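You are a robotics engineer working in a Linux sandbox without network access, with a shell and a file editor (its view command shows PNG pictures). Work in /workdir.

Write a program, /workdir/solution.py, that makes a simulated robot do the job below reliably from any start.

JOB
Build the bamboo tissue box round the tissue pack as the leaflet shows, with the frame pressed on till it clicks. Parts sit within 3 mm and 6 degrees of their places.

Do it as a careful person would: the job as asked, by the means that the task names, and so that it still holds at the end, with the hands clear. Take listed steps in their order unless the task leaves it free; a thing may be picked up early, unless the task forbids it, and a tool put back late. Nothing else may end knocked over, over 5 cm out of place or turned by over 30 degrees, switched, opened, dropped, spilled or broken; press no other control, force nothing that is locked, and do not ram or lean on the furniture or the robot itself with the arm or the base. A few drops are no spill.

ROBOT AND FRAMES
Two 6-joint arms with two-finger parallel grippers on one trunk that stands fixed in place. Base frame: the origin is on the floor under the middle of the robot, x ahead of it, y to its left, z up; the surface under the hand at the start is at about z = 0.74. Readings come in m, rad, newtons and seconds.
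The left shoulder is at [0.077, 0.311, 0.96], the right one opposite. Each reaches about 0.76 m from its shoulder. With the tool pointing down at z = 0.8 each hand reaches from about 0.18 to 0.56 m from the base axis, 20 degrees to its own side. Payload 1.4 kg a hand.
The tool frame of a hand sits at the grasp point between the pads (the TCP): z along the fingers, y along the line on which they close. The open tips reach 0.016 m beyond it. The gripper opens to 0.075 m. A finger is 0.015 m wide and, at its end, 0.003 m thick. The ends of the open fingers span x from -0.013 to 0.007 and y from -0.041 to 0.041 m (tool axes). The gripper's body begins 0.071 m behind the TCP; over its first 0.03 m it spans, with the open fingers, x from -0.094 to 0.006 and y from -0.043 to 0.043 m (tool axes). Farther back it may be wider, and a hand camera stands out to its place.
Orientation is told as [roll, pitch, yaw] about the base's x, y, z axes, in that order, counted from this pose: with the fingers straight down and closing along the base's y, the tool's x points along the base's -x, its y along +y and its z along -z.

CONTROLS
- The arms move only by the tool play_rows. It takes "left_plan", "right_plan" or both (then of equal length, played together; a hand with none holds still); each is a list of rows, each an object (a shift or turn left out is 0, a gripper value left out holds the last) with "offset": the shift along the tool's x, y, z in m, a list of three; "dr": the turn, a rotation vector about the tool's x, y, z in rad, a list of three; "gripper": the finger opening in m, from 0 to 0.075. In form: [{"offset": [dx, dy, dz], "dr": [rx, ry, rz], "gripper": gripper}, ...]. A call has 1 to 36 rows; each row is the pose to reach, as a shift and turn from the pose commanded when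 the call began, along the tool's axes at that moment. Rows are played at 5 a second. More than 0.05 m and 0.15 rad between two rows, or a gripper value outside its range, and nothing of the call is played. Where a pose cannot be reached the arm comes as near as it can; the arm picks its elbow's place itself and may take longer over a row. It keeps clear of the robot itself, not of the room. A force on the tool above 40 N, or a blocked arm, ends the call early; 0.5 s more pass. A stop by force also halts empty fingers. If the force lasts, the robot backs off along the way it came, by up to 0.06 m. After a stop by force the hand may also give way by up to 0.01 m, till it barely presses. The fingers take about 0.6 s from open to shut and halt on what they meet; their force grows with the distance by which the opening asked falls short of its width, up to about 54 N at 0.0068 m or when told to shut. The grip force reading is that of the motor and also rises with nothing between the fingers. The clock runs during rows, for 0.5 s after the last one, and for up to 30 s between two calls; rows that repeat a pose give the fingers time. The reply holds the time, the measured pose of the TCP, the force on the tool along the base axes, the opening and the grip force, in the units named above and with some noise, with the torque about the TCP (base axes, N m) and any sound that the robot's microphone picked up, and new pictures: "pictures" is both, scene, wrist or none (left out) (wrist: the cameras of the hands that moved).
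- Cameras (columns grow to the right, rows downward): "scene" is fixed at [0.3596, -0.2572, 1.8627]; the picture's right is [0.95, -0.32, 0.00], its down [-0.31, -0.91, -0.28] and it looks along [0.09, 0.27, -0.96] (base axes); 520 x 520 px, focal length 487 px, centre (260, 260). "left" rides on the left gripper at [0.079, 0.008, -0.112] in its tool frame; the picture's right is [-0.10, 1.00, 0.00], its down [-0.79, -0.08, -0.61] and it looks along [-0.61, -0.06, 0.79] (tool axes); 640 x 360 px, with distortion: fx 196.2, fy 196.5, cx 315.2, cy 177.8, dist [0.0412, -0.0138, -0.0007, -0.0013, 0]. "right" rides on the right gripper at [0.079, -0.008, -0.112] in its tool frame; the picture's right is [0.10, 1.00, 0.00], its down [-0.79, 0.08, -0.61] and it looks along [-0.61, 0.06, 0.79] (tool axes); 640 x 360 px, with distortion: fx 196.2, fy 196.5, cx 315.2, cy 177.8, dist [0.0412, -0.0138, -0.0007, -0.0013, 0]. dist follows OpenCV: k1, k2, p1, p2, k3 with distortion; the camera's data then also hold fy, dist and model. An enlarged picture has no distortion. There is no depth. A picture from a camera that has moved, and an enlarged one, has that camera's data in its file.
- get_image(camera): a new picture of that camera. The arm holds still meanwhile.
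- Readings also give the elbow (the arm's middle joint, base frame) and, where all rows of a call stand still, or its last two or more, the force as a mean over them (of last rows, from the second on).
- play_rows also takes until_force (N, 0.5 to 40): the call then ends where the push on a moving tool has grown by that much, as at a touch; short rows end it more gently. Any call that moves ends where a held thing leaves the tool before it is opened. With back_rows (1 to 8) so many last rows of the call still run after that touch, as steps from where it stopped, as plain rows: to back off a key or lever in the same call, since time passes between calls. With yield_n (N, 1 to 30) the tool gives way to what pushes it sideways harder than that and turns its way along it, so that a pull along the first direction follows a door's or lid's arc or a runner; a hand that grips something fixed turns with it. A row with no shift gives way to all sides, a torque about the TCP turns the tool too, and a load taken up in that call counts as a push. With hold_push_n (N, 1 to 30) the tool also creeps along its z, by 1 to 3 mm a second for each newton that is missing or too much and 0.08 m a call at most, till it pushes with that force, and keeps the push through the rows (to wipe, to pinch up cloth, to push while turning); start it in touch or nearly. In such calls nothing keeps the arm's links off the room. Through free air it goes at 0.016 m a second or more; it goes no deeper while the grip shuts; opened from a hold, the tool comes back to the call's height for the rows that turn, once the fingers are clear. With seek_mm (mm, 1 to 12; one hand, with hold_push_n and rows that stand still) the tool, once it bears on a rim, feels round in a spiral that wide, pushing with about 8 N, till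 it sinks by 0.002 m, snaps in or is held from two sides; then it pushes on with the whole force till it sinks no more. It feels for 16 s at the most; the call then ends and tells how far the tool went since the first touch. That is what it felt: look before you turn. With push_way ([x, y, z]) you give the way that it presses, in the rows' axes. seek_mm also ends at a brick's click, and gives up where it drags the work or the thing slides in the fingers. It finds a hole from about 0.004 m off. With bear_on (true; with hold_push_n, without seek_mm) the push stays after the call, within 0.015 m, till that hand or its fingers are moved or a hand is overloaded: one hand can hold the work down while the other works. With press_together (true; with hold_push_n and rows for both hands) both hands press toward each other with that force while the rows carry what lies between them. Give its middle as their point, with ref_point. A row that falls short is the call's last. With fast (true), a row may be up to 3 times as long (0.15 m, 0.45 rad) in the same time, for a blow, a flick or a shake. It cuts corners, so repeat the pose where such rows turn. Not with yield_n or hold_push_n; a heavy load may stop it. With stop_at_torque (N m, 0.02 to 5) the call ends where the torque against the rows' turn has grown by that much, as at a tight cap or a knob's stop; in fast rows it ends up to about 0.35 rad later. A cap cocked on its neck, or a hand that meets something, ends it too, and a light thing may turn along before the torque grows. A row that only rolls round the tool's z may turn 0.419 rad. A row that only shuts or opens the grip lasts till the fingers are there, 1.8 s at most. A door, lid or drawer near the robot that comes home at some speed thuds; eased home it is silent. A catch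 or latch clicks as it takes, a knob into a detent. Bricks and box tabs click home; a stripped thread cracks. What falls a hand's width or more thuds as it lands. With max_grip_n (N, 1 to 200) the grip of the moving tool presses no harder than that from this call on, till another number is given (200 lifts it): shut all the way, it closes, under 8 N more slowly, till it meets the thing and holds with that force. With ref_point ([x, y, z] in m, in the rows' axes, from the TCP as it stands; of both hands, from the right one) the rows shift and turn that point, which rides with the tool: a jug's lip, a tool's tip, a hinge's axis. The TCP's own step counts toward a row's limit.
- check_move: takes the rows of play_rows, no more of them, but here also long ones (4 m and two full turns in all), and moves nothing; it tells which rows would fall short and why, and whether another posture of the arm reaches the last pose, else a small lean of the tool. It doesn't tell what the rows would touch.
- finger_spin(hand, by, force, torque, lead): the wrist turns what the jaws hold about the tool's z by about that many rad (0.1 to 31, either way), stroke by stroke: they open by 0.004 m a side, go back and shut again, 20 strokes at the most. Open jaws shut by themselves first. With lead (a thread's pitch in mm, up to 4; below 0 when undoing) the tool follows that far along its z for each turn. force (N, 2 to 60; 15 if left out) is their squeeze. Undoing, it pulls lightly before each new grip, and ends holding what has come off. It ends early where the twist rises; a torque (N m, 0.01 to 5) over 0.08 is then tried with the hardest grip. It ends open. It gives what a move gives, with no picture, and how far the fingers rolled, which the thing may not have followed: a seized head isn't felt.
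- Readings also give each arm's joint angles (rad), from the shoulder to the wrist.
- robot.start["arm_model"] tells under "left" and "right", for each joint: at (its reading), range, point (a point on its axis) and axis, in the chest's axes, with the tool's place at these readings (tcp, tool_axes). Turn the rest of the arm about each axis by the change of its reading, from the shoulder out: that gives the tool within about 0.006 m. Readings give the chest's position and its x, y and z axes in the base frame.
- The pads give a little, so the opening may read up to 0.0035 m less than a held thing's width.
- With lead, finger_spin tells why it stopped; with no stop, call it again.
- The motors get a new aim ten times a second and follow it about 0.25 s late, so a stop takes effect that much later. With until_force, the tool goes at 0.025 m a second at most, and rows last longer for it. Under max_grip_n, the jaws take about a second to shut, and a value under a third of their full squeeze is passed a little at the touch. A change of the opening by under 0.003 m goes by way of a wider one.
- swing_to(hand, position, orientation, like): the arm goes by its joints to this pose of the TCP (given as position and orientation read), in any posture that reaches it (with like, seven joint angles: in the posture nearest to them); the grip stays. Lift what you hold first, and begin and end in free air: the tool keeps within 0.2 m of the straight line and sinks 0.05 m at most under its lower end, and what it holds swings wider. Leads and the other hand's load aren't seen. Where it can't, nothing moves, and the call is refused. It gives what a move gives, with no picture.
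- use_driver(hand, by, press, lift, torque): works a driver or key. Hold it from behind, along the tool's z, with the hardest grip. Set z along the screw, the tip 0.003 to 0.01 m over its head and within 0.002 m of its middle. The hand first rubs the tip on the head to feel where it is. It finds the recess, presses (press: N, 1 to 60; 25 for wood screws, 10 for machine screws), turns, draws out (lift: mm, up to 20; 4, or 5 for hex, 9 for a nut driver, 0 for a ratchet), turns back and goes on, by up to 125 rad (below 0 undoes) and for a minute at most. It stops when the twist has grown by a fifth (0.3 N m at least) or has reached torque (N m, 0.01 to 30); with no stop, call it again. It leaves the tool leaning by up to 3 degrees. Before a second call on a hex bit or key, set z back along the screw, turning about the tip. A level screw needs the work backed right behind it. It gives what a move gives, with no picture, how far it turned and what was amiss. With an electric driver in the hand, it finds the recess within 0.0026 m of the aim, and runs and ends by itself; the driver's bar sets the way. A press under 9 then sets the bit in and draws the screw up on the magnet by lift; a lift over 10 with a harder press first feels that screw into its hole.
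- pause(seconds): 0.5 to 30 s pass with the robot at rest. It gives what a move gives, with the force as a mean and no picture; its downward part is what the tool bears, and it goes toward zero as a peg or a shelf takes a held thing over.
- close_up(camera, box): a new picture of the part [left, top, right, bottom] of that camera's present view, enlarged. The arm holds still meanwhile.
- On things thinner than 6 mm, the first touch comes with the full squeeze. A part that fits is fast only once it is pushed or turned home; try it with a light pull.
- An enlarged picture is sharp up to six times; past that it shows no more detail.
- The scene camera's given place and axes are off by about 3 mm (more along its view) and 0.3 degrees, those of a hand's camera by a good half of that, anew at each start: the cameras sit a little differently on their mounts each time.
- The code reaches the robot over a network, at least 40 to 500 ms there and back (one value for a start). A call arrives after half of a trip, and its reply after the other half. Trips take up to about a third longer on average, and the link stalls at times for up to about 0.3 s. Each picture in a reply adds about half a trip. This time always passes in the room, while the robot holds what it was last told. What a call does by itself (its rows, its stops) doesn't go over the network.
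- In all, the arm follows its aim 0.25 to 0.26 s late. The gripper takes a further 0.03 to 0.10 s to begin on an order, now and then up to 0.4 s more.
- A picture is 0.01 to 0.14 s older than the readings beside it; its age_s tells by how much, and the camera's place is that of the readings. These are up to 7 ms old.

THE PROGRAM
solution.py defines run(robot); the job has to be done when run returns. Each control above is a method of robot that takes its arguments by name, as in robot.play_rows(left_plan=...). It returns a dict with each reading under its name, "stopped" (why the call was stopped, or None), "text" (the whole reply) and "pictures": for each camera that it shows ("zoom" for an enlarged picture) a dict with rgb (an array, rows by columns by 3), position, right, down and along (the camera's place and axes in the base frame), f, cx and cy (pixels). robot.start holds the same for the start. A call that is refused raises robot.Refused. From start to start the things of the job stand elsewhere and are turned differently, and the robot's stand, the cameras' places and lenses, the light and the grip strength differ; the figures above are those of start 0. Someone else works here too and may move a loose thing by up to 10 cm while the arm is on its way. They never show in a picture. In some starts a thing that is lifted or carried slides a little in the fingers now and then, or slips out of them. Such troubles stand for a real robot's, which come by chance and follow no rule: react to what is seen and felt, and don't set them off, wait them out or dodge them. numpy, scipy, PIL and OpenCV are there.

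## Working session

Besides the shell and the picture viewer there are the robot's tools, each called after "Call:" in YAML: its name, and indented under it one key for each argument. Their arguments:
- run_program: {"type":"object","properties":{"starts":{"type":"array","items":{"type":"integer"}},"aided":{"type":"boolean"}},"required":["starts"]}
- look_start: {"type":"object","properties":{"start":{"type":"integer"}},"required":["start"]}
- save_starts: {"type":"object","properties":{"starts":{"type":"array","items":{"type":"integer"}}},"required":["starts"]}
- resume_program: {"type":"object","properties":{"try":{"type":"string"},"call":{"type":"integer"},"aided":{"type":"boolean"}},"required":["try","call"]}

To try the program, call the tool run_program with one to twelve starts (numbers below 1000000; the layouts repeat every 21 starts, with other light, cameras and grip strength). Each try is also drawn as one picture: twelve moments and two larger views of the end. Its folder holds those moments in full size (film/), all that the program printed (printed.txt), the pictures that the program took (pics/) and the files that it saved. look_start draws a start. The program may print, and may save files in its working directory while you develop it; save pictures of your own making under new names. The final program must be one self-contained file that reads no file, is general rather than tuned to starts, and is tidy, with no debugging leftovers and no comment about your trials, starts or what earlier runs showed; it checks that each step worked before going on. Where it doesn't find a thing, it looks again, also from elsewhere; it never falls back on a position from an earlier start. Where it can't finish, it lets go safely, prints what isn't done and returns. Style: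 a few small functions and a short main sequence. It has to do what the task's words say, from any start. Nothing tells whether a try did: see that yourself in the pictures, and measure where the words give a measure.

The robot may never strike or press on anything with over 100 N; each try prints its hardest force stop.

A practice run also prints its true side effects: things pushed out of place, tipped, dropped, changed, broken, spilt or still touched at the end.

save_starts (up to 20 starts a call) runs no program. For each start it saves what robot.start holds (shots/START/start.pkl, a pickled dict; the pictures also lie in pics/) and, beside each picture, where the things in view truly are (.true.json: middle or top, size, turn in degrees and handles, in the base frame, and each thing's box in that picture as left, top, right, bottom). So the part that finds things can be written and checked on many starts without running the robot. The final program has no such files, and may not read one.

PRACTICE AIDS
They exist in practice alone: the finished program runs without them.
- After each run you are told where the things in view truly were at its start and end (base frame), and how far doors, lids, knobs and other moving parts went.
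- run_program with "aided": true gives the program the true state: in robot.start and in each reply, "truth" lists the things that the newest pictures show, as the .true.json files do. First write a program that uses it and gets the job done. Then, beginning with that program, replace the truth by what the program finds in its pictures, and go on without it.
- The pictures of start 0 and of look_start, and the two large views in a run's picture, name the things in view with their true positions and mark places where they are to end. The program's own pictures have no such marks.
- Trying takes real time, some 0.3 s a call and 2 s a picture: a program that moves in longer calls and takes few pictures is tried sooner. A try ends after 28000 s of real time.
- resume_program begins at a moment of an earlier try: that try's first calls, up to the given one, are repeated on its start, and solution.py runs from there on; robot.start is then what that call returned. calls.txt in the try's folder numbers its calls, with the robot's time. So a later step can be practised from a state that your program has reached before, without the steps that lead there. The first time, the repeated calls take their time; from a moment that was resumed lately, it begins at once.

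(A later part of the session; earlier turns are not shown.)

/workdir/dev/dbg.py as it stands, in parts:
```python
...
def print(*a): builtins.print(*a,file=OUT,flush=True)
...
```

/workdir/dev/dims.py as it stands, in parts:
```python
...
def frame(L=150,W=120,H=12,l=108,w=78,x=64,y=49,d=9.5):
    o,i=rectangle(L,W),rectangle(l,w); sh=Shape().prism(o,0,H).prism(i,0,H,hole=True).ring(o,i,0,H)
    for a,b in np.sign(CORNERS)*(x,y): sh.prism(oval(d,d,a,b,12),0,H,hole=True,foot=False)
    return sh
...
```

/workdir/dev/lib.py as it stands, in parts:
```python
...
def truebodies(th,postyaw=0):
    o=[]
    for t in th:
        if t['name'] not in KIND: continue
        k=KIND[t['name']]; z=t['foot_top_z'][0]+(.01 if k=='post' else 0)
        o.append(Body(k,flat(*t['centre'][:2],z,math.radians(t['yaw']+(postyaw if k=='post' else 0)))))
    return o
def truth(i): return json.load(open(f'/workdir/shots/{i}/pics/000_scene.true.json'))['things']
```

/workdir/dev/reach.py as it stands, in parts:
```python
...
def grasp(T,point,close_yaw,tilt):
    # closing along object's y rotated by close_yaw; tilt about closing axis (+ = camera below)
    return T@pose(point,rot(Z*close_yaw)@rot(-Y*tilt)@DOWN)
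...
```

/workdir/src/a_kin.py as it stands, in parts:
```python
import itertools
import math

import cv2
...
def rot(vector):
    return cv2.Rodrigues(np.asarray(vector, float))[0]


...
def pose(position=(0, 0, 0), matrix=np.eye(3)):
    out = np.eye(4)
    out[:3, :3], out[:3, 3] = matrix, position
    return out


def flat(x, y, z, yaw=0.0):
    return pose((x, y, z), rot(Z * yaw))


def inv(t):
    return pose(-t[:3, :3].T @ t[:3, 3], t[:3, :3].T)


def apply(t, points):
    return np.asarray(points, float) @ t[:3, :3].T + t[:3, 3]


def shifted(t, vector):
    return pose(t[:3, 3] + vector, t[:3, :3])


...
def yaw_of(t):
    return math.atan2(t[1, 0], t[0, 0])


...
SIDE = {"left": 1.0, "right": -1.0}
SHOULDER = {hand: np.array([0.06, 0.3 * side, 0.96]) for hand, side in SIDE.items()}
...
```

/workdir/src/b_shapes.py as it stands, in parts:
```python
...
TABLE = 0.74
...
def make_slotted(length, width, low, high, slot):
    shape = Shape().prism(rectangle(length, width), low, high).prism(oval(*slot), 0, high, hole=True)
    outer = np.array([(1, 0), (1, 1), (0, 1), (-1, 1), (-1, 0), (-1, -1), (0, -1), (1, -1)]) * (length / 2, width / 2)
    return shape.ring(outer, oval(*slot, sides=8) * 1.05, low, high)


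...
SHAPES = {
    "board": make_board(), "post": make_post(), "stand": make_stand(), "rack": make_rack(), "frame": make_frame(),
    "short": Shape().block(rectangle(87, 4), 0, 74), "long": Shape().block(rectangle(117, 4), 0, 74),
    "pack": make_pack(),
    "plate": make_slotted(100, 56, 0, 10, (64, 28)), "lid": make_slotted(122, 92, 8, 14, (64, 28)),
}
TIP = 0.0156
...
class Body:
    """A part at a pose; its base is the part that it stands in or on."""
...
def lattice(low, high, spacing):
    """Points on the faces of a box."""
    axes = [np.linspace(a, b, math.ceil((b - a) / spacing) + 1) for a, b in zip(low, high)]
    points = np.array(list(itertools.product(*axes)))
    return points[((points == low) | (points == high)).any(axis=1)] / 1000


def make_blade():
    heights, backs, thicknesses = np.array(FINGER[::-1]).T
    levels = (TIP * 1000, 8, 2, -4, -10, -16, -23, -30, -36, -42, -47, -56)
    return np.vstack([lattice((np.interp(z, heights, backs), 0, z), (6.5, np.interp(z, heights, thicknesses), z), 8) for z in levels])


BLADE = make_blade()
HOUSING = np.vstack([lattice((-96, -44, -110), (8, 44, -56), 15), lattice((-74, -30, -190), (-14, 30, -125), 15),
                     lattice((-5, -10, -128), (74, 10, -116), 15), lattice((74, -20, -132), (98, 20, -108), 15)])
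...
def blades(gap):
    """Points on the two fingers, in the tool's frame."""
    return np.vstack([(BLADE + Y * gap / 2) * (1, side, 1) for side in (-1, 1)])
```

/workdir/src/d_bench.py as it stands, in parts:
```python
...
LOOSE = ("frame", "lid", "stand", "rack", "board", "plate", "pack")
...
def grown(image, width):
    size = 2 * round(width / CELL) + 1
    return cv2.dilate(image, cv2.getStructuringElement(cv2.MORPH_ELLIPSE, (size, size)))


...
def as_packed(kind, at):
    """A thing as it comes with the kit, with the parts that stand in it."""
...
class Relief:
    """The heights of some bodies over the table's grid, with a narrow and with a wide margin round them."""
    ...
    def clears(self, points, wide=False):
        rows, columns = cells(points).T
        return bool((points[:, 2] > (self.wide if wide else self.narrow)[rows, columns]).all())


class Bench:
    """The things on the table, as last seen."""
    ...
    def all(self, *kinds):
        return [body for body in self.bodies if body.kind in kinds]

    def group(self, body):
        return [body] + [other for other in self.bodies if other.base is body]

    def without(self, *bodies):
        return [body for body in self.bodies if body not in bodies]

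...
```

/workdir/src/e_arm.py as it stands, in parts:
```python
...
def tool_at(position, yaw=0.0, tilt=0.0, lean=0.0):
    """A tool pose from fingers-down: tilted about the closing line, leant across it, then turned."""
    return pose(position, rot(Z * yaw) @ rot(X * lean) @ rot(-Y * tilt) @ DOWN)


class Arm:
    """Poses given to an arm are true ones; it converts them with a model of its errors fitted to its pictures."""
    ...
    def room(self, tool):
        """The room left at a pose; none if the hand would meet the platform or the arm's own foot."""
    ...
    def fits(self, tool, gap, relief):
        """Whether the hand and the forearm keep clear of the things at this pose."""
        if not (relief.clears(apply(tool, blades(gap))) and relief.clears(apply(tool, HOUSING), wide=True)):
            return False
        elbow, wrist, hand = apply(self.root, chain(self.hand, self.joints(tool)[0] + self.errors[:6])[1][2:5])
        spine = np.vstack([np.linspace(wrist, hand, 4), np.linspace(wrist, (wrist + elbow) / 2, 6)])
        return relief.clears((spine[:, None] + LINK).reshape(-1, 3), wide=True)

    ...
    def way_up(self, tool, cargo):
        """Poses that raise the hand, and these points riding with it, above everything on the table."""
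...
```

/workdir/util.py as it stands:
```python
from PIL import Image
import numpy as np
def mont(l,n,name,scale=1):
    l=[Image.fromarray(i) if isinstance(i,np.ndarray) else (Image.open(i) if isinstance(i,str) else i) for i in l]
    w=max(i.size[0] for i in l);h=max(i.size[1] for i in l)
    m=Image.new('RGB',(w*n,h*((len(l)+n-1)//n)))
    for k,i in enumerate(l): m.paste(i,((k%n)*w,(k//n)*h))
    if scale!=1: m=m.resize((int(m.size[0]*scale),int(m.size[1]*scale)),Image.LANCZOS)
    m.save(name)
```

```bash
cd /workdir && ls runs/002_start0 runs/002_start0/pics runs/003_start10/pics | head -80; cat runs/002_start0/calls.txt | head -30
```

```text
runs/002_start0:
calls.txt
film
film.png
pics
printed.txt
solution.py

runs/002_start0/pics:
000_left.json
000_left.png
000_right.json
000_right.png
000_scene.json
000_scene.png
001_zoom.json
001_zoom.png
002_zoom.json
002_zoom.png
003_zoom.json
003_zoom.png
004_zoom.json
004_zoom.png
005_zoom.json
005_zoom.png
006_zoom.json
006_zoom.png
007_zoom.json
007_zoom.png
008_zoom.json
008_zoom.png
009_zoom.json
009_zoom.png
010_zoom.json
010_zoom.png
011_zoom.json
011_zoom.png
012_zoom.json
012_zoom.png
013_zoom.json
013_zoom.png

runs/003_start10/pics:
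000_left.json
000_left.png
000_right.json
000_right.png
000_scene.json
000_scene.png
003_left.json
003_left.png
004_zoom.json
004_zoom.png
005_zoom.json
005_zoom.png
103_left.json
103_left.png
104_zoom.json
104_zoom.png
107_left.json
107_left.png
108_zoom.json
108_zoom.png
110_left.json
110_left.png
111_zoom.json
111_zoom.png
113_left.json
113_left.png
114_zoom.json
114_zoom.png
118_left.json
118_left.png
119_zoom.json
119_zoom.png
120_zoom.json
120_zoom.png
122_left.json
122_left.png
123_zoom.json
1 0.2 s close_up
2 0.4 s close_up
3 0.7 s close_up
4 0.9 s close_up
5 1.2 s close_up
6 1.5 s close_up
7 1.7 s close_up
8 2.0 s close_up
9 2.3 s close_up
10 2.5 s close_up
11 2.8 s close_up
12 3.0 s close_up
13 3.3 s close_up
```

```bash
cd /workdir && python3 -c "
from util import *
import glob
mont(sorted(glob.glob('runs/002_start0/pics/*_zoom.png')),5,'pics/m1.png',0.7)
"
```

```text
(no output)
```

View /workdir/pics/m1.png

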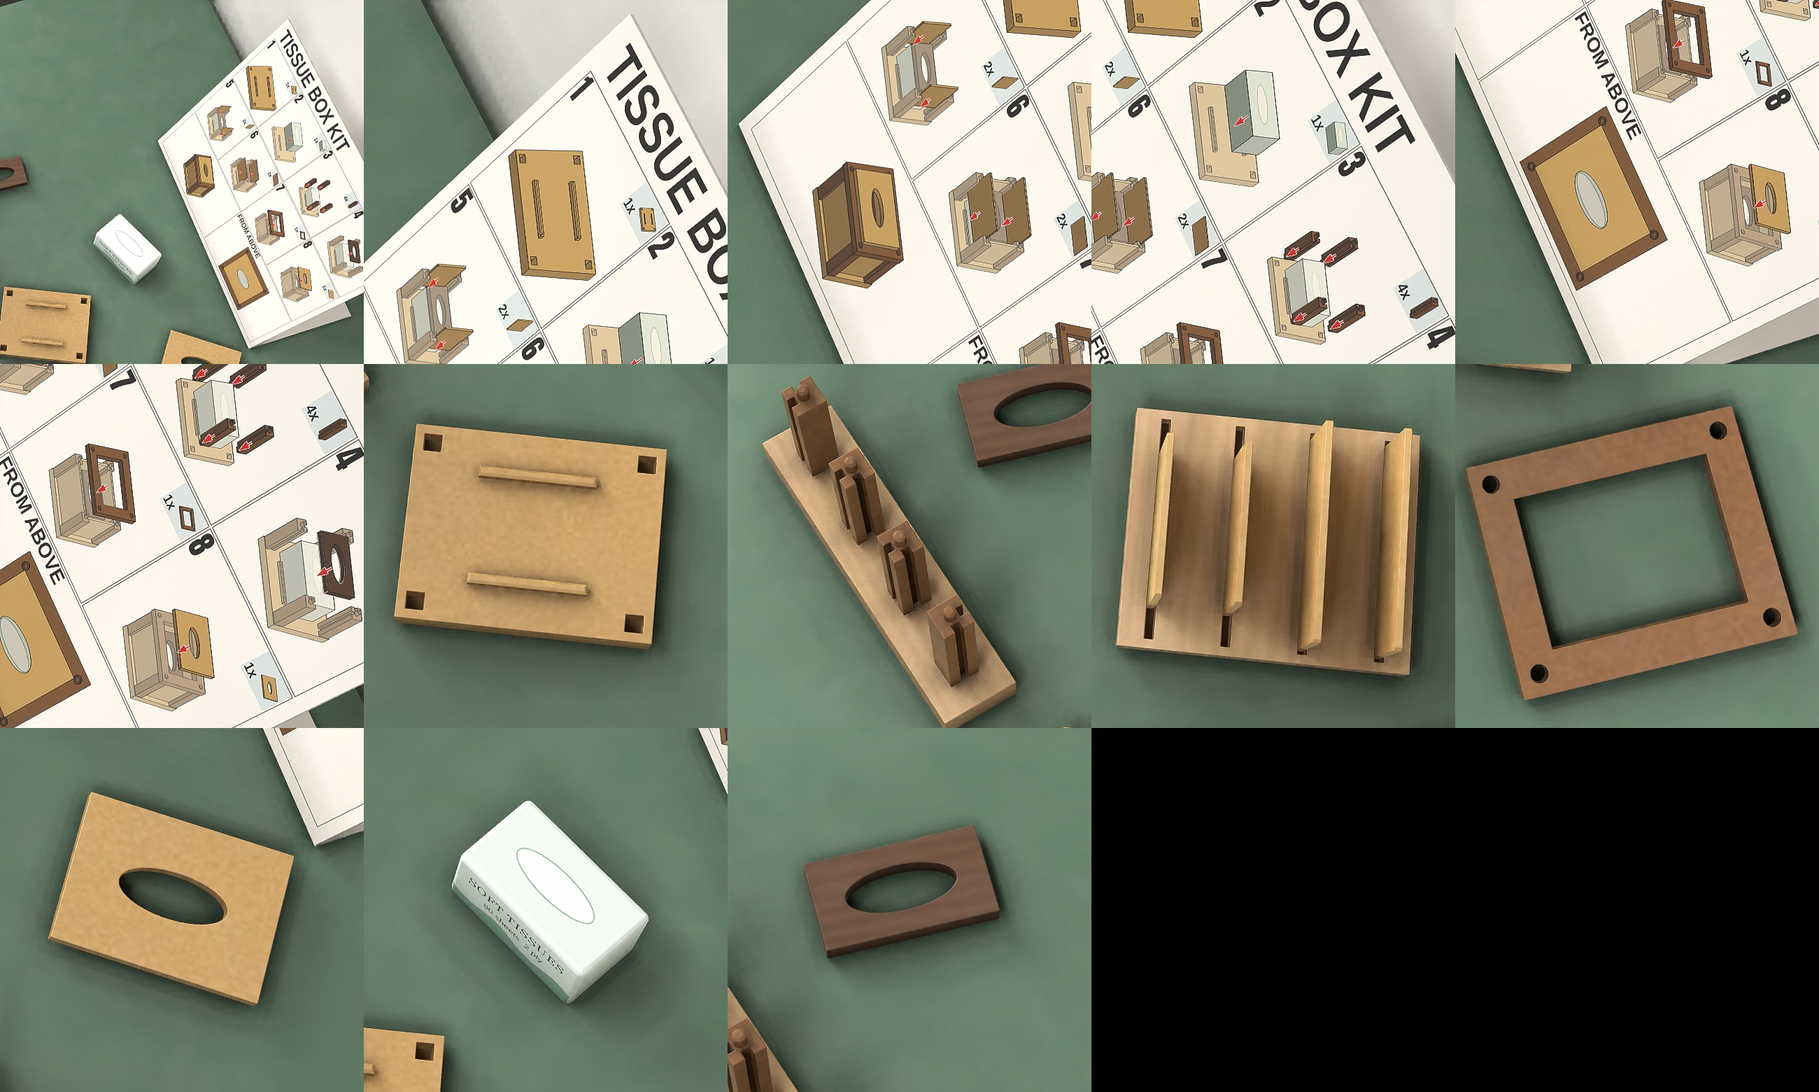

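```bash
cd /workdir && grep -rhi "reach\|heard\|stopped" runs/*/out.txt runs/*/printed.txt 2>/dev/null | cut -c1-420 | head -20; cat dev/t_arm.py; ls runs/009_start7; tail -30 runs/009_start7/out.txt | cut -c1-220
```

```text
mv left t 31.7 p [0.5381 0.0481 0.7662] err [ 3.1 -1.9  6.2] rot [-0.3 -0.7  0.1] F [1.5, -0.3, -1.0] gap 0.0002 38.7 stopped in row 8 (left hand): the force on the tool changed by as much as was asked; the commanded pose now lies on the row's line, as far along as the tool got ["stopped in row 8 (left hand): the force on the tool changed by as much as was asked; the commanded pose now lies on the row's line, as far 
grip left t 56.9 p [0.3771 0.2895 0.8306] err [-15.9  12.5  10.6] rot [ 2.8  3.5 -1.5] F [0.2, 6.8, 23.0] gap 0.0245 50.9 None ['heard: thud']
    self.travel(self.within_reach(shifted(tool, thing.pose[:3, 3] - aim), 0.15), gap=WIDE_OPEN)
    #21 t56.2 play_ l n28  [0.1765, 0.1769, 0.91] F [1.1, -0.8, 0.9] gap 0.075 0.1 ["left hand out of reach, approached as far as the arm can: row 19 (row 19: the arm would meet the robot's body; short by 0.004 m and 0.052 rad)"]
    #23 t58.3 play_ l n29  [0.177, 0.1782, 0.9105] F [0.1, 0.0, -0.3] gap 0.075 0.0 ["left hand out of reach, approached as far as the arm can: row 2 (row 2: the arm would meet the robot's body; short by 0.01 m and 0.035 rad)"]
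    #25 t60.7 play_ l n25  [0.1163, 0.1628, 0.9047] F [0.1, -0.8, -0.3] gap 0.075 0.1 ["left hand out of reach, approached as far as the arm can: row 4 (row 4: the arm would meet the robot's body; short by 0.013 m and 0.07 rad)"]
    self.travel(self.within_reach(shifted(tool, thing.pose[:3, 3] - aim), 0.15), gap=WIDE_OPEN)
down r0 y.1 [0.4  0.1  0.77] left hand would fall short: row 30, 31, 32, 33, 34 (row 30: the arm would meet the robot's body; short by 0.003 m and 0.0 rad; no clear posture reaches the last pose from here)
down r90 [0.4  0.1  0.77] left hand would fall short: row 24, 25, 26, 27, 28, 29, 30, 31, 32, 33, 34 (row 24: the arm would meet the robot's body; short by 0.011 m and 0.0 rad; no clear posture reaches the last pose from here)
z.82 [0.4  0.1  0.82] left hand would fall short: row 31, 32, 33, 34 (row 31: the arm would meet the robot's body; short by 0.011 m and 0.0 rad; no clear posture reaches the last pose from here)
z.86 [0.4  0.1  0.86] left hand would fall short: row 30, 31, 32, 33, 34 (row 30: the arm would meet the robot's body; short by 0.003 m and 0.0 rad; no clear posture reaches the last pose from here)
z.88 [0.4  0.1  0.88] every row is in reach
z.91 [0.4  0.1  0.91] every row is in reach
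z.93 [0.4  0.1  0.93] every row is in reach
z.95 [0.4  0.1  0.95] every row is in reach
tilt.7 [0.45 0.1  0.77] left hand would fall short: row 18, 19, 20, 21, 22, 23, 24, 25, 26, 27, 28, 29, 30, 31, 32, 33, 34 (row 18: the arm would meet the robot's body; short by 0.008 m and 0.0 rad; no clear posture reaches the last pose from here)
tilt.7 z.85 [0.45 0.1  0.85] every row is in reach
tilt.7 z.9 [0.45 0.1  0.9 ] every row is in reach
tilt.7 y0 [0.45 0.   0.9 ] every row is in reach
y0 z.95 [0.35 0.   0.95] every row is in reach
exec(open('dev/lib.py').read())
class R: start=pickle.load(open('shots/0/start.pkl','rb'))
a=Arm(R,None,'left'); a.set_errors(np.random.default_rng(0).normal(size=18)*ERROR_SPREAD)
q=np.array([.3,.5,1.2,.9,1.4,.7]); T,J=a.model(q); print(a.joints(T)); e=a.errors.copy(); Jn=[]
for k in range(18): a.set_errors(e+np.eye(18)[k]*1e-5); Jn.append(gap_between(a.model(q)[0],T)/1e-5)
print(abs(np.array(Jn).T-J).max()); print(len(BLADE),len(HOUSING), R.start['pictures']['left'].keys())
t=time.time(); [a.room(T) for _ in range(1000)]; print(time.time()-t)
calls.txt
film
film.png
look001.jpg
look002.jpg
look003.jpg
look004.jpg
look005.jpg
look006.jpg
look007.jpg
look008.jpg
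look009.jpg
look010.jpg
look011.jpg
look012.jpg
look013.jpg
look014.jpg
look015.jpg
look016.jpg
look017.jpg
look018.jpg
out.txt
pics
printed.txt
solution.py
pressed [ 7.4  4.2 -1.   1.2 -2.4 -0.1] [0.03 0.24 3.53]
    #48 t153.4 play_ r n10  [0.5656, -0.0469, 0.8015] F [0.3, -0.4, 3.9] gap 0.0296 0.1 
dragged [-17.4  -8.6  -1.4   1.4  -2.9   0. ] [1.16 0.83 2.66]
    #49 t154.6 play_ r n3  [0.5566, -0.0521, 0.8324] F [4.8, 1.7, -2.2] gap 0.0296 0.1 
  look014 r tool [-0.4 -0.3 -1.2  0.  -0.1  0.1] | pack 0.90/75 [12.9  6.2  0.   0.   0.   0.4]
MOVED pack 0.012 0.9 0 True [-0.6 -0.4  0.   0.   0.   0.4] along 0.0006711503666185163
    #51 t164.2 play_ r n32  [0.1727, -0.5737, 0.9528] F [0.0, -2.0, -0.4] gap 0.0748 0.0 
pack 0.012 0.6 0 2
    #52 t171.6 play_ r n32  [0.587, -0.0371, 0.8276] F [0.7, -0.5, 0.9] gap 0.0304 0.1 
  look015 r tool [ 0.4  0.7  0.8 -0.1  0.1 -0. ] | pack 0.96/104 [ 0.2  0.2 -0.   0.   0.   0.1]
    #54 t175.1 play_ r n10  [0.5929, -0.0338, 0.8042] F [-0.9, 1.4, 6.4] gap 0.0304 0.0 
pressed [ 6.5  3.6 -1.2  0.8 -1.6 -0.2] [-0.43 -0.1   6.87]
    #55 t177.9 play_ r n10  [0.5715, -0.0441, 0.8044] F [2.5, 2.0, 4.6] gap 0.0304 0.0 
dragged [-14.9  -6.9  -1.1   1.5  -3.   -0.1] [3.55 1.62 4.22]
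    #56 t179.1 play_ r n3  [0.5598, -0.0506, 0.8344] F [2.5, 0.8, -1.5] gap 0.0304 0.0 
  look016 r tool [-0.  -0.6 -0.8  0.   0.   0. ] | pack 0.95/81 [-7.3 -4.4  0.   0.   0.  -0.9]
MOVED pack 0.012 0.6 0 True [-20.8 -10.9   0.    0.    0.   -0.9] along 0.02349067450459729
    #58 t187.4 play_ r n32  [0.1723, -0.5736, 0.9523] F [1.3, -1.9, 0.3] gap 0.0745 0.0 
plate 0 0 0.9 2
    #59 t195.6 play_ l n35  [0.7204, 0.3334, 0.7613] F [-2.5, 0.0, 0.8] gap 0.0 41.5 
  look017 l tool [-3.8  1.5 -0.   0.5  0.9  0.2] | plate 0.97/138 [ 0.8 -0.1 -0.   0.  -0.  -0.2]
    #61 t198.7 play_ l n9  [0.7267, 0.3312, 0.7347] F [-1.2, 0.3, 1.6] gap 0.0 42.1 
pressed [ 0.1 -0.2 -6.   0.1 -0.   0.1] [-3.07  0.29  1.86]
    #62 t201.3 play_ l n10  [0.6984, 0.3302, 0.7355] F [1.4, -0.1, 0.1] gap 0.0 41.8 
dragged [-28.3  -1.1  -5.2   0.2  -0.7  -0. ] [ 2.46 -0.04 -0.62]
    #63 t202.3 play_ l n2  [0.6969, 0.3298, 0.7707] F [5.3, -0.6, -3.0] gap 0.0 41.8 
  look018 l tool [ 0.1  0.  -0.3 -0.1  0.3 -0. ] | plate 0.97/119 [-0.6 -2.4  0.   0.  -0.  -1.8]
MOVED plate 0 0 0.9 True [-15.6  -3.    0.    0.   -0.   -1.8] along 0.015711601503411887
    #65 t210.3 play_ l n34  [0.1784, 0.565, 0.9519] F [-0.4, 1.9, -0.1] gap 0.0751 0.0 
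real 248 cpu 47
```

```bash
cd /workdir && python3 - <<'EOF'
import re
p='src/a_kin.py'; s=open(p).read()
s=s.replace("import itertools\nimport math\n","import functools\nimport itertools\nimport math\nfrom collections import namedtuple\n")
open(p,'w').write(s)
p='src/b_shapes.py'; s=open(p).read()
s=s.replace('''"lid": make_slotted(122, 92, 8, 14, (64, 28)),''','''"lid": make_slotted(122, 92, 8, 14, (64, 28)),''')
s=s.replace("HOUSING = np.vstack([lattice((-96, -44, -110), (8, 44, -56), 15)","HOUSING = np.vstack([lattice((-95, -43, -110), (7, 43, -68), 15)")
s=s.replace("levels = (TIP * 1000, 8, 2, -4, -10, -16, -23, -30, -36, -42, -47, -56)","levels = (TIP * 1000, 8, 2, -4, -10, -16, -23, -30, -36, -42, -47, -58)")
open(p,'w').write(s)
EOF
cat > src/f_plan.py <<'EOF'


# ---------------------------------------------------------------- planning grasps and moves

Grasp = namedtuple("Grasp", "tool width gap cost")
Move = namedtuple("Move", "arm grasp place cost")
Pull = namedtuple("Pull", "arm tool stroke")

# For each hold: quarter turns, offset across the part, width there, opening, height of the tips, slides along it, cost.
HOLDS = {
    "board": [((0, 2), 33, 6, 22, 15.5, (0, 13, 26), 0)],
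    "pack": [((0,), 0, 58, 75, 22, (0, 17, 34), 0)],
    "post": [((0, 1), 0, 20, 34, 48, (0,), 0)],
    "plate": [((0,), 0, 56, 75, 1.5, (0, 15, 30), 0), ((0, 2), 21, 14, 30, 1.5, (0,), 0.2)],
    "short": [((0,), 0, 4, 16, 61, (0, 12, 24), 0)],
    "long": [((0,), 0, 4, 16, 61, (0, 18, 36), 0)],
    "frame": [((0, 2), 49.5, 21, 36, 1.5, (0, 16, 32), 0), ((1, 3), 64.5, 21, 36, 1.5, (0, 18), 0.2)],
    "lid": [((0, 2), 30, 32, 48, 5, (0,), 0), ((1, 3), 45, 32, 50, 5, (0,), 0.5)],
    "rack": [((2,), 72.9, 14.2, 17, 14, (0, 24, 48), 0)],
}
TILTS = (0, 0.2, 0.4, 0.55, 0.7, 0.8, 0.95, -0.2, -0.4)
HOOKS = ((0, 0), (0.3, 0), (0.55, 0), (0.75, 0), (0.6, 1.57), (0.6, -1.57), (0.8, 1.57), (0.8, -1.57), (0.92, 1.57),
         (0.92, -1.57), (1.02, 1.4), (1.02, -1.4))
WORK_AREA = np.array([(0.19, -0.58), (0.9, 0.58)])


def on_tips(point, tool):
    """The tool, turned as it is, with its shut fingertips' lowest edge at this point."""
    tips = blades(0.0) @ tool[:3, :3].T
    lowest = tips[tips[:, 2] < tips[:, 2].min() + 0.0005]
    return pose(point - np.r_[lowest[:, :2].mean(axis=0), lowest[:, 2].min()], tool[:3, :3])


@functools.cache
def grasps(kind):
    """The ways to hold a part, in its own frame."""
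    out = []
    for quarters, offset, width, gap, height, slides, cost in HOLDS[kind]:
        for quarter, slide, flip, tilt in itertools.product(quarters, {s * d for d in slides for s in (-1, 1)}, (0, 1), TILTS):
            tool = tool_at((0, 0, 0), flip * math.pi, tilt)
            tool = shifted(pose((0, 0, on_tips(np.zeros(3), tool)[2, 3]), tool[:3, :3]), np.array([slide, offset, height]) / 1000)
            tool = shifted(tool, -tool[:3, 2] * (1, 1, 0) * (0.002 if kind == "post" else 0.009))
            out.append(Grasp(flat(0, 0, 0, quarter * math.pi / 2) @ tool, width / 1000, gap / 1000, cost + tilt ** 2 + abs(slide) / 80))
    return out


@functools.cache
def hull_points(kind):
    """Points all over the box round a part."""
    corners = np.vstack(SHAPES[kind].corners) * 1000
    return lattice(np.minimum(corners.min(axis=0), 0), corners.max(axis=0), 9)


def free_spot(kind, at, relief):
    points = apply(at, hull_points(kind))
    points[:, 2] = TABLE + 0.006
    return relief.clears(points, wide=True) and ((points[:, :2] > WORK_AREA[0]) & (points[:, :2] < WORK_AREA[1])).all()


def accessible(arm, kind, at, grasp, relief):
    """Whether the arm can bring the part down to this pose from above, or take it up from there."""
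    tool, cargo = at @ grasp.tool, apply(inv(grasp.tool), hull_points(kind))
    if not arm.fits(shifted(tool, Z * 0.004 * (kind == "lid")), grasp.gap, relief):
        return False
    way = arm.way_up(tool, cargo)
    if way is None:
        return False
    for lower, upper in zip(way, way[1:]):
        drawn_in = np.abs(upper - tool)[:2, 3].max() > 1e-6
        if drawn_in and not all(relief.clears(apply(t, cargo), wide=True) and arm.fits(t, grasp.gap, relief) for t in (lower, upper)):
            return False
    return True


def tightness(room):
    return 2.5 * max(0.0, 0.25 - room) if room > 0.035 else math.inf


class Planner:
    """Chooses arms, grasps and places from what the bench holds."""

    def __init__(self, bench, arms):
        self.bench, self.arms = bench, arms

    def relief(self, body):
        return Relief(self.bench.without(*self.bench.group(body)))

    def ranked(self, kind, at):
        """Each arm's grasps that are within its reach at this pose, the easiest first."""
        moves = [Move(arm, grasp, at, grasp.cost + tightness(arm.room(at @ grasp.tool))) for arm in self.arms for grasp in grasps(kind)]
        return sorted((move for move in moves if move.cost < math.inf), key=lambda move: move.cost)

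    def takes(self, kind, at, relief):
        return (move for move in self.ranked(kind, at) if accessible(move.arm, kind, at, move.grasp, relief))

    def carry(self, body, places, takes=None):
        """The easiest way to bring a part to one of these places in one grasp, or None."""
        relief = self.relief(body)
        takes = list(self.takes(body.kind, body.pose, relief)) if takes is None else takes
        moves = [take._replace(place=at, cost=take.cost + tightness(take.arm.room(at @ take.grasp.tool))) for take in takes for at in places]
        moves = sorted((move for move in moves if move.cost < math.inf), key=lambda move: move.cost)
        return next((move for move in moves if accessible(move.arm, body.kind, move.place, move.grasp, relief)), None)

    def spots(self, body, keep_free=()):
        """Free places on the table, those that are handy for an arm first."""
        if body.kind == "post":
            return [at @ flat(0, 0, 0, quarter * math.pi / 2) for at in [body.pose] for quarter in (1, 2, 3)]
        relief = Relief(self.bench.without(body) + list(keep_free))
        relief.wide = grown(relief.wide, 0.016)
        grid = itertools.product(np.arange(0.26, 0.56, 0.04), np.arange(-0.48, 0.5, 0.04), np.arange(12) * math.pi / 6)
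        spots = [at for at in (flat(x, y, TABLE, yaw) for x, y, yaw in grid) if free_spot(body.kind, at, relief)]
        return sorted(spots, key=lambda at: min(abs(np.linalg.norm(at[:2, 3] - s[:2]) - 0.38) for s in SHOULDER.values())
                      + 0.3 * np.linalg.norm(at[:3, 3] - body.pose[:3, 3]))

    def stage(self, body, places, limit, takes=None, keep_free=()):
        """A move to a free spot from which the part can go on to one of these places at less than the given cost."""
        relief = self.relief(body)
        takes = list(itertools.islice(self.takes(body.kind, body.pose, relief), 12)) if takes is None else takes
        finals = [move for at in places for move in self.ranked(body.kind, at)
                  if move.cost < limit and accessible(move.arm, body.kind, at, move.grasp, relief)]
        for spot in self.spots(body, keep_free)[:400 * bool(takes and finals)]:
            onward = (m for m in finals if m.cost + tightness(m.arm.room(spot @ m.grasp.tool)) < limit)
            move = self.carry(body, [spot], takes)
            if move and any(accessible(m.arm, body.kind, spot, m.grasp, relief) for m in onward):
                return move
        return None

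    def slides(self, body, relief):
        """Shifts over the table that meet nothing, the shortest first."""
        ways = [rot(Z * k * math.pi / 12) @ X for k in range(5, 20)]
        for distance in np.arange(0.01, 0.3, 0.01):
            ways = [way for way in ways if free_spot(body.kind, shifted(body.pose, way * distance), relief)]
            yield from (way * distance for way in ways)

    def hook(self, body, stroke):
        """A way to catch an edge of a part with shut fingertips and draw it along, or None."""
        way, edges = stroke / np.linalg.norm(stroke), body.shape.edges
        edges = edges[(np.abs(edges[:, [5, 8]]).max(axis=1) < 0.01) & (edges[:, 11] > 0.5) & (edges[:, 2] > 0.005)][::2]
        points, normals = apply(body.pose, edges[:, :3]), edges[:, 6:9] @ body.pose[:3, :3].T
        askew = np.abs(np.cross(points - body.pose[:3, 3], way)[:, 2]) / 0.03 + 8 * (1 + normals @ way)
        everything, others = Relief(self.bench.bodies), self.relief(body)
        for (pitch, roll), arm in itertools.product(HOOKS, self.arms):
            out = body.pose[:3, 3] - SHOULDER[arm.hand]
            turned = tool_at((0, 0, 0), math.atan2(out[1], out[0]), pitch) @ flat(0, 0, 0, roll)
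            for k, (back, depth) in itertools.product(np.argsort(askew)[:(askew < 1.3).sum()], ((0.008, 0.006), (0.014, 0.006), (0.019, 0.005))):
                tool = on_tips(points[k] + normals[k] * back - Z * depth, turned)
                path = [shifted(tool, (stroke + way * back) * share) for share in np.linspace(0, 1, 6)]
                if (all(arm.room(t) > 0.03 for t in path) and everything.clears(apply(tool, blades(0.0)))
                        and all(arm.fits(t, 0.0, others) for t in path) and arm.way_up(tool, np.zeros((0, 3)))):
                    return Pull(arm, tool, stroke + way * 0.008)
        return None

    def pull(self, body):
        """The first stroke toward where a part that is out of reach can be grasped, or None."""
        relief = self.relief(body)
        for shift in self.slides(body, relief):
            moves = itertools.takewhile(lambda move: move.cost < 1.0, self.ranked(body.kind, shifted(body.pose, shift)))
            if any(accessible(move.arm, body.kind, move.place, move.grasp, relief) for move in moves):
                pull = self.hook(body, shift * min(1.0, 0.07 / np.linalg.norm(shift)))
                if pull:
                    return pull
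        return None
EOF
cat > dev/t_plan.py <<'EOF'
exec(open('dev/lib.py').read())
class R: start=pickle.load(open('shots/0/start.pkl','rb'))
def setup(i):
    b=Bench(None); T=truebodies(truth(i),180)
    for k in LOOSE:
        t=[x for x in T if x.kind==k]
        if not t and k=='rack':
            L=[x for x in T if x.kind in('short','long')]; c=np.mean([x.pose[:3,3] for x in L],0); t=[Body('rack',flat(c[0],c[1],TABLE,yaw_of(L[0].pose)))]
        g=as_packed(k,t[0].pose); b.bodies+=g
        for x in g[1:]:
            m=min((y for y in T if y.kind==x.kind),key=lambda y:np.linalg.norm(y.pose[:2,3]-x.pose[:2,3]))
            assert np.linalg.norm(m.pose[:2,3]-x.pose[:2,3])<.003
            x.pose=pose(x.pose[:3,3],m.pose[:3,:3])
    return b,[Arm(R,b,h) for h in SIDE]
def desc(m): 
    if m is None: return 'NONE'
    return f'{m.arm.hand[0].upper()}{m.cost:.2f}'
if __name__=='__main__':
  for i in map(int,sys.argv[1:]):
    t=time.time(); b,arms=setup(i); P=Planner(b,arms); s=f'{i:2d} '
    for k in('board','pack','post','plate','short','long','frame','lid'):
        for x in sorted(b.all(k),key=lambda x:x.pose[0,3]):
            m=next(P.takes(k,x.pose,P.relief(x)),None); s+=f'{k}:{desc(m)} '
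            if m is None and not x.base:
                for n in range(6):
                    p=P.pull(x)
                    if p is None: s+='(NOPULL) '; break
                    s+=f'(pull {p.arm.hand[0]} {math.acos(-p.tool[2,2]):.2f} {np.linalg.norm(p.stroke)*1000:.0f}) '; x.pose=shifted(x.pose,p.stroke*(1-.008/np.linalg.norm(p.stroke)))
                    if next(P.takes(k,x.pose,P.relief(x)),None): break
            b.bodies.remove(x)
    print(s,f'{time.time()-t:.0f}s',flush=True)
EOF
export OMP_NUM_THREADS=1 OPENBLAS_NUM_THREADS=1; (python3 dev/t_plan.py 0 1 2 3 4 5 6 7 8 9 > /tmp/a.txt 2>&1 & python3 dev/t_plan.py 10 11 12 13 14 15 16 17 18 19 > /tmp/b.txt 2>&1; wait); cat /tmp/a.txt /tmp/b.txt
```

```text
 0 board:L0.16 pack:NONE (pull l 0.92 78) post:L0.00 post:L0.00 post:L0.00 post:L0.00 plate:L0.04 short:R0.00 short:R0.00 long:R0.04 long:R0.16 frame:R0.04 lid:NONE (pull r 0.92 78)  11s
 1 board:L0.64 pack:NONE (pull r 1.02 78) (pull r 0.80 78) post:L0.00 post:L0.00 post:L0.00 post:L0.00 plate:L1.15 short:R0.00 short:R0.00 long:R0.00 long:R0.00 frame:R0.00 lid:L1.14  19s
 2 board:R0.00 pack:R0.77 post:L0.00 post:L0.04 post:L0.16 post:L0.16 plate:NONE (pull l 0.75 78) (pull l 0.75 78) (pull l 0.55 48) short:R0.00 short:R0.00 long:R0.00 long:R0.00 frame:R0.11 lid:NONE (pull l 1.02 78)  27s
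 3 board:L0.00 pack:NONE (pull l 0.55 58) post:L0.00 post:L0.00 post:L0.00 post:L0.00 plate:L0.16 short:R0.00 short:R0.00 long:R0.04 long:R0.61 frame:R0.04 lid:L0.95  4s
 4 board:L0.00 pack:L0.00 post:L0.00 post:L0.00 post:L0.00 post:L0.00 plate:NONE (pull l 0.75 78) short:R0.23 short:R0.46 long:R0.67 long:R1.31 frame:R0.00 lid:L0.99  6s
 5 board:L0.00 pack:L0.62 post:L0.00 post:L0.00 post:L0.00 post:L0.00 plate:L0.00 short:R0.00 short:R0.56 long:L1.84 long:NONE frame:R0.04 lid:L0.99  1s
 6 board:L0.00 pack:R1.27 post:L0.00 post:L0.00 post:L0.00 post:L0.00 plate:L0.16 short:R0.00 short:R0.00 long:R0.00 long:R0.00 frame:R0.00 lid:R0.53  1s
 7 board:L0.00 pack:L1.55 post:L0.00 post:L0.00 post:L0.00 post:L0.00 plate:NONE (pull l 0.75 78) (pull l 0.55 48) short:R0.00 short:R0.00 long:R0.00 long:R0.65 frame:NONE (pull r 0.60 48) lid:NONE (pull l 1.02 68)  22s
 8 board:NONE (pull l 0.60 48) pack:L0.29 post:L0.00 post:L0.00 post:L0.00 post:L0.00 plate:L0.00 short:R0.00 short:R0.04 long:R0.16 long:R0.48 frame:R0.00 lid:NONE (pull r 0.80 58)  7s
 9 board:L0.04 pack:NONE (pull l 0.80 78) (pull l 0.75 78) (pull l 0.75 58) post:L0.00 post:L0.00 post:L0.00 post:L0.00 plate:L0.49 short:R0.00 short:R0.00 long:R0.04 long:R1.11 frame:R0.00 lid:L0.00  13s
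10 board:L0.00 pack:NONE (pull l 0.55 18) post:L0.00 post:L0.00 post:L0.00 post:L0.00 plate:L0.49 short:R0.00 short:R0.04 long:R0.11 long:R0.59 frame:R0.00 lid:L0.04  2s
11 board:L0.00 pack:L0.04 post:L0.00 post:L0.00 post:L0.00 post:L0.00 plate:NONE (pull l 0.75 58) short:R0.04 short:R0.16 long:L1.59 long:NONE frame:R0.16 lid:L0.04  5s
12 board:L0.00 pack:L0.49 post:L0.00 post:L0.00 post:L0.00 post:L0.04 plate:L0.00 short:R0.00 short:R0.00 long:R0.40 long:NONE frame:R0.00 lid:L0.99  1s
13 board:R0.00 pack:L0.00 post:L0.00 post:L0.00 post:L0.04 post:L0.16 plate:NONE (pull l 0.80 78) (pull l 0.75 68) short:R0.00 short:R0.00 long:R0.00 long:R0.13 frame:R0.16 lid:L1.14  17s
14 board:L0.00 pack:L0.00 post:L0.00 post:L0.00 post:L0.00 post:L0.00 plate:L0.00 short:R0.30 short:L0.67 long:L0.90 long:L1.22 frame:R0.04 lid:L0.80  1s
15 board:R0.00 pack:R0.98 post:L0.00 post:L0.04 post:L0.16 post:L0.30 plate:L0.00 short:R0.00 short:R0.00 long:R0.00 long:R0.00 frame:R0.00 lid:L1.79  1s
16 board:L0.16 pack:L0.00 post:L0.00 post:L0.00 post:L0.00 post:L0.00 plate:L0.76 short:R0.00 short:R0.04 long:R0.21 long:R1.19 frame:R0.00 lid:NONE (pull l 1.02 78)  27s
17 board:L0.64 pack:L0.16 post:L0.00 post:L0.00 post:L0.00 post:L0.00 plate:L0.52 short:R0.00 short:R0.00 long:R0.00 long:R0.27 frame:R0.00 lid:L1.16  1s
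18 board:L0.00 pack:L0.49 post:L0.00 post:L0.00 post:L0.00 post:L0.00 plate:L0.57 short:R0.00 short:R0.04 long:R0.11 long:R0.59 frame:R0.04 lid:L0.99  1s
19 board:L0.30 pack:L0.04 post:L0.00 post:L0.00 post:L0.00 post:L0.00 plate:L0.00 short:R0.00 short:R0.10 long:R0.28 long:R1.18 frame:R0.00 lid:L0.80  1s
```

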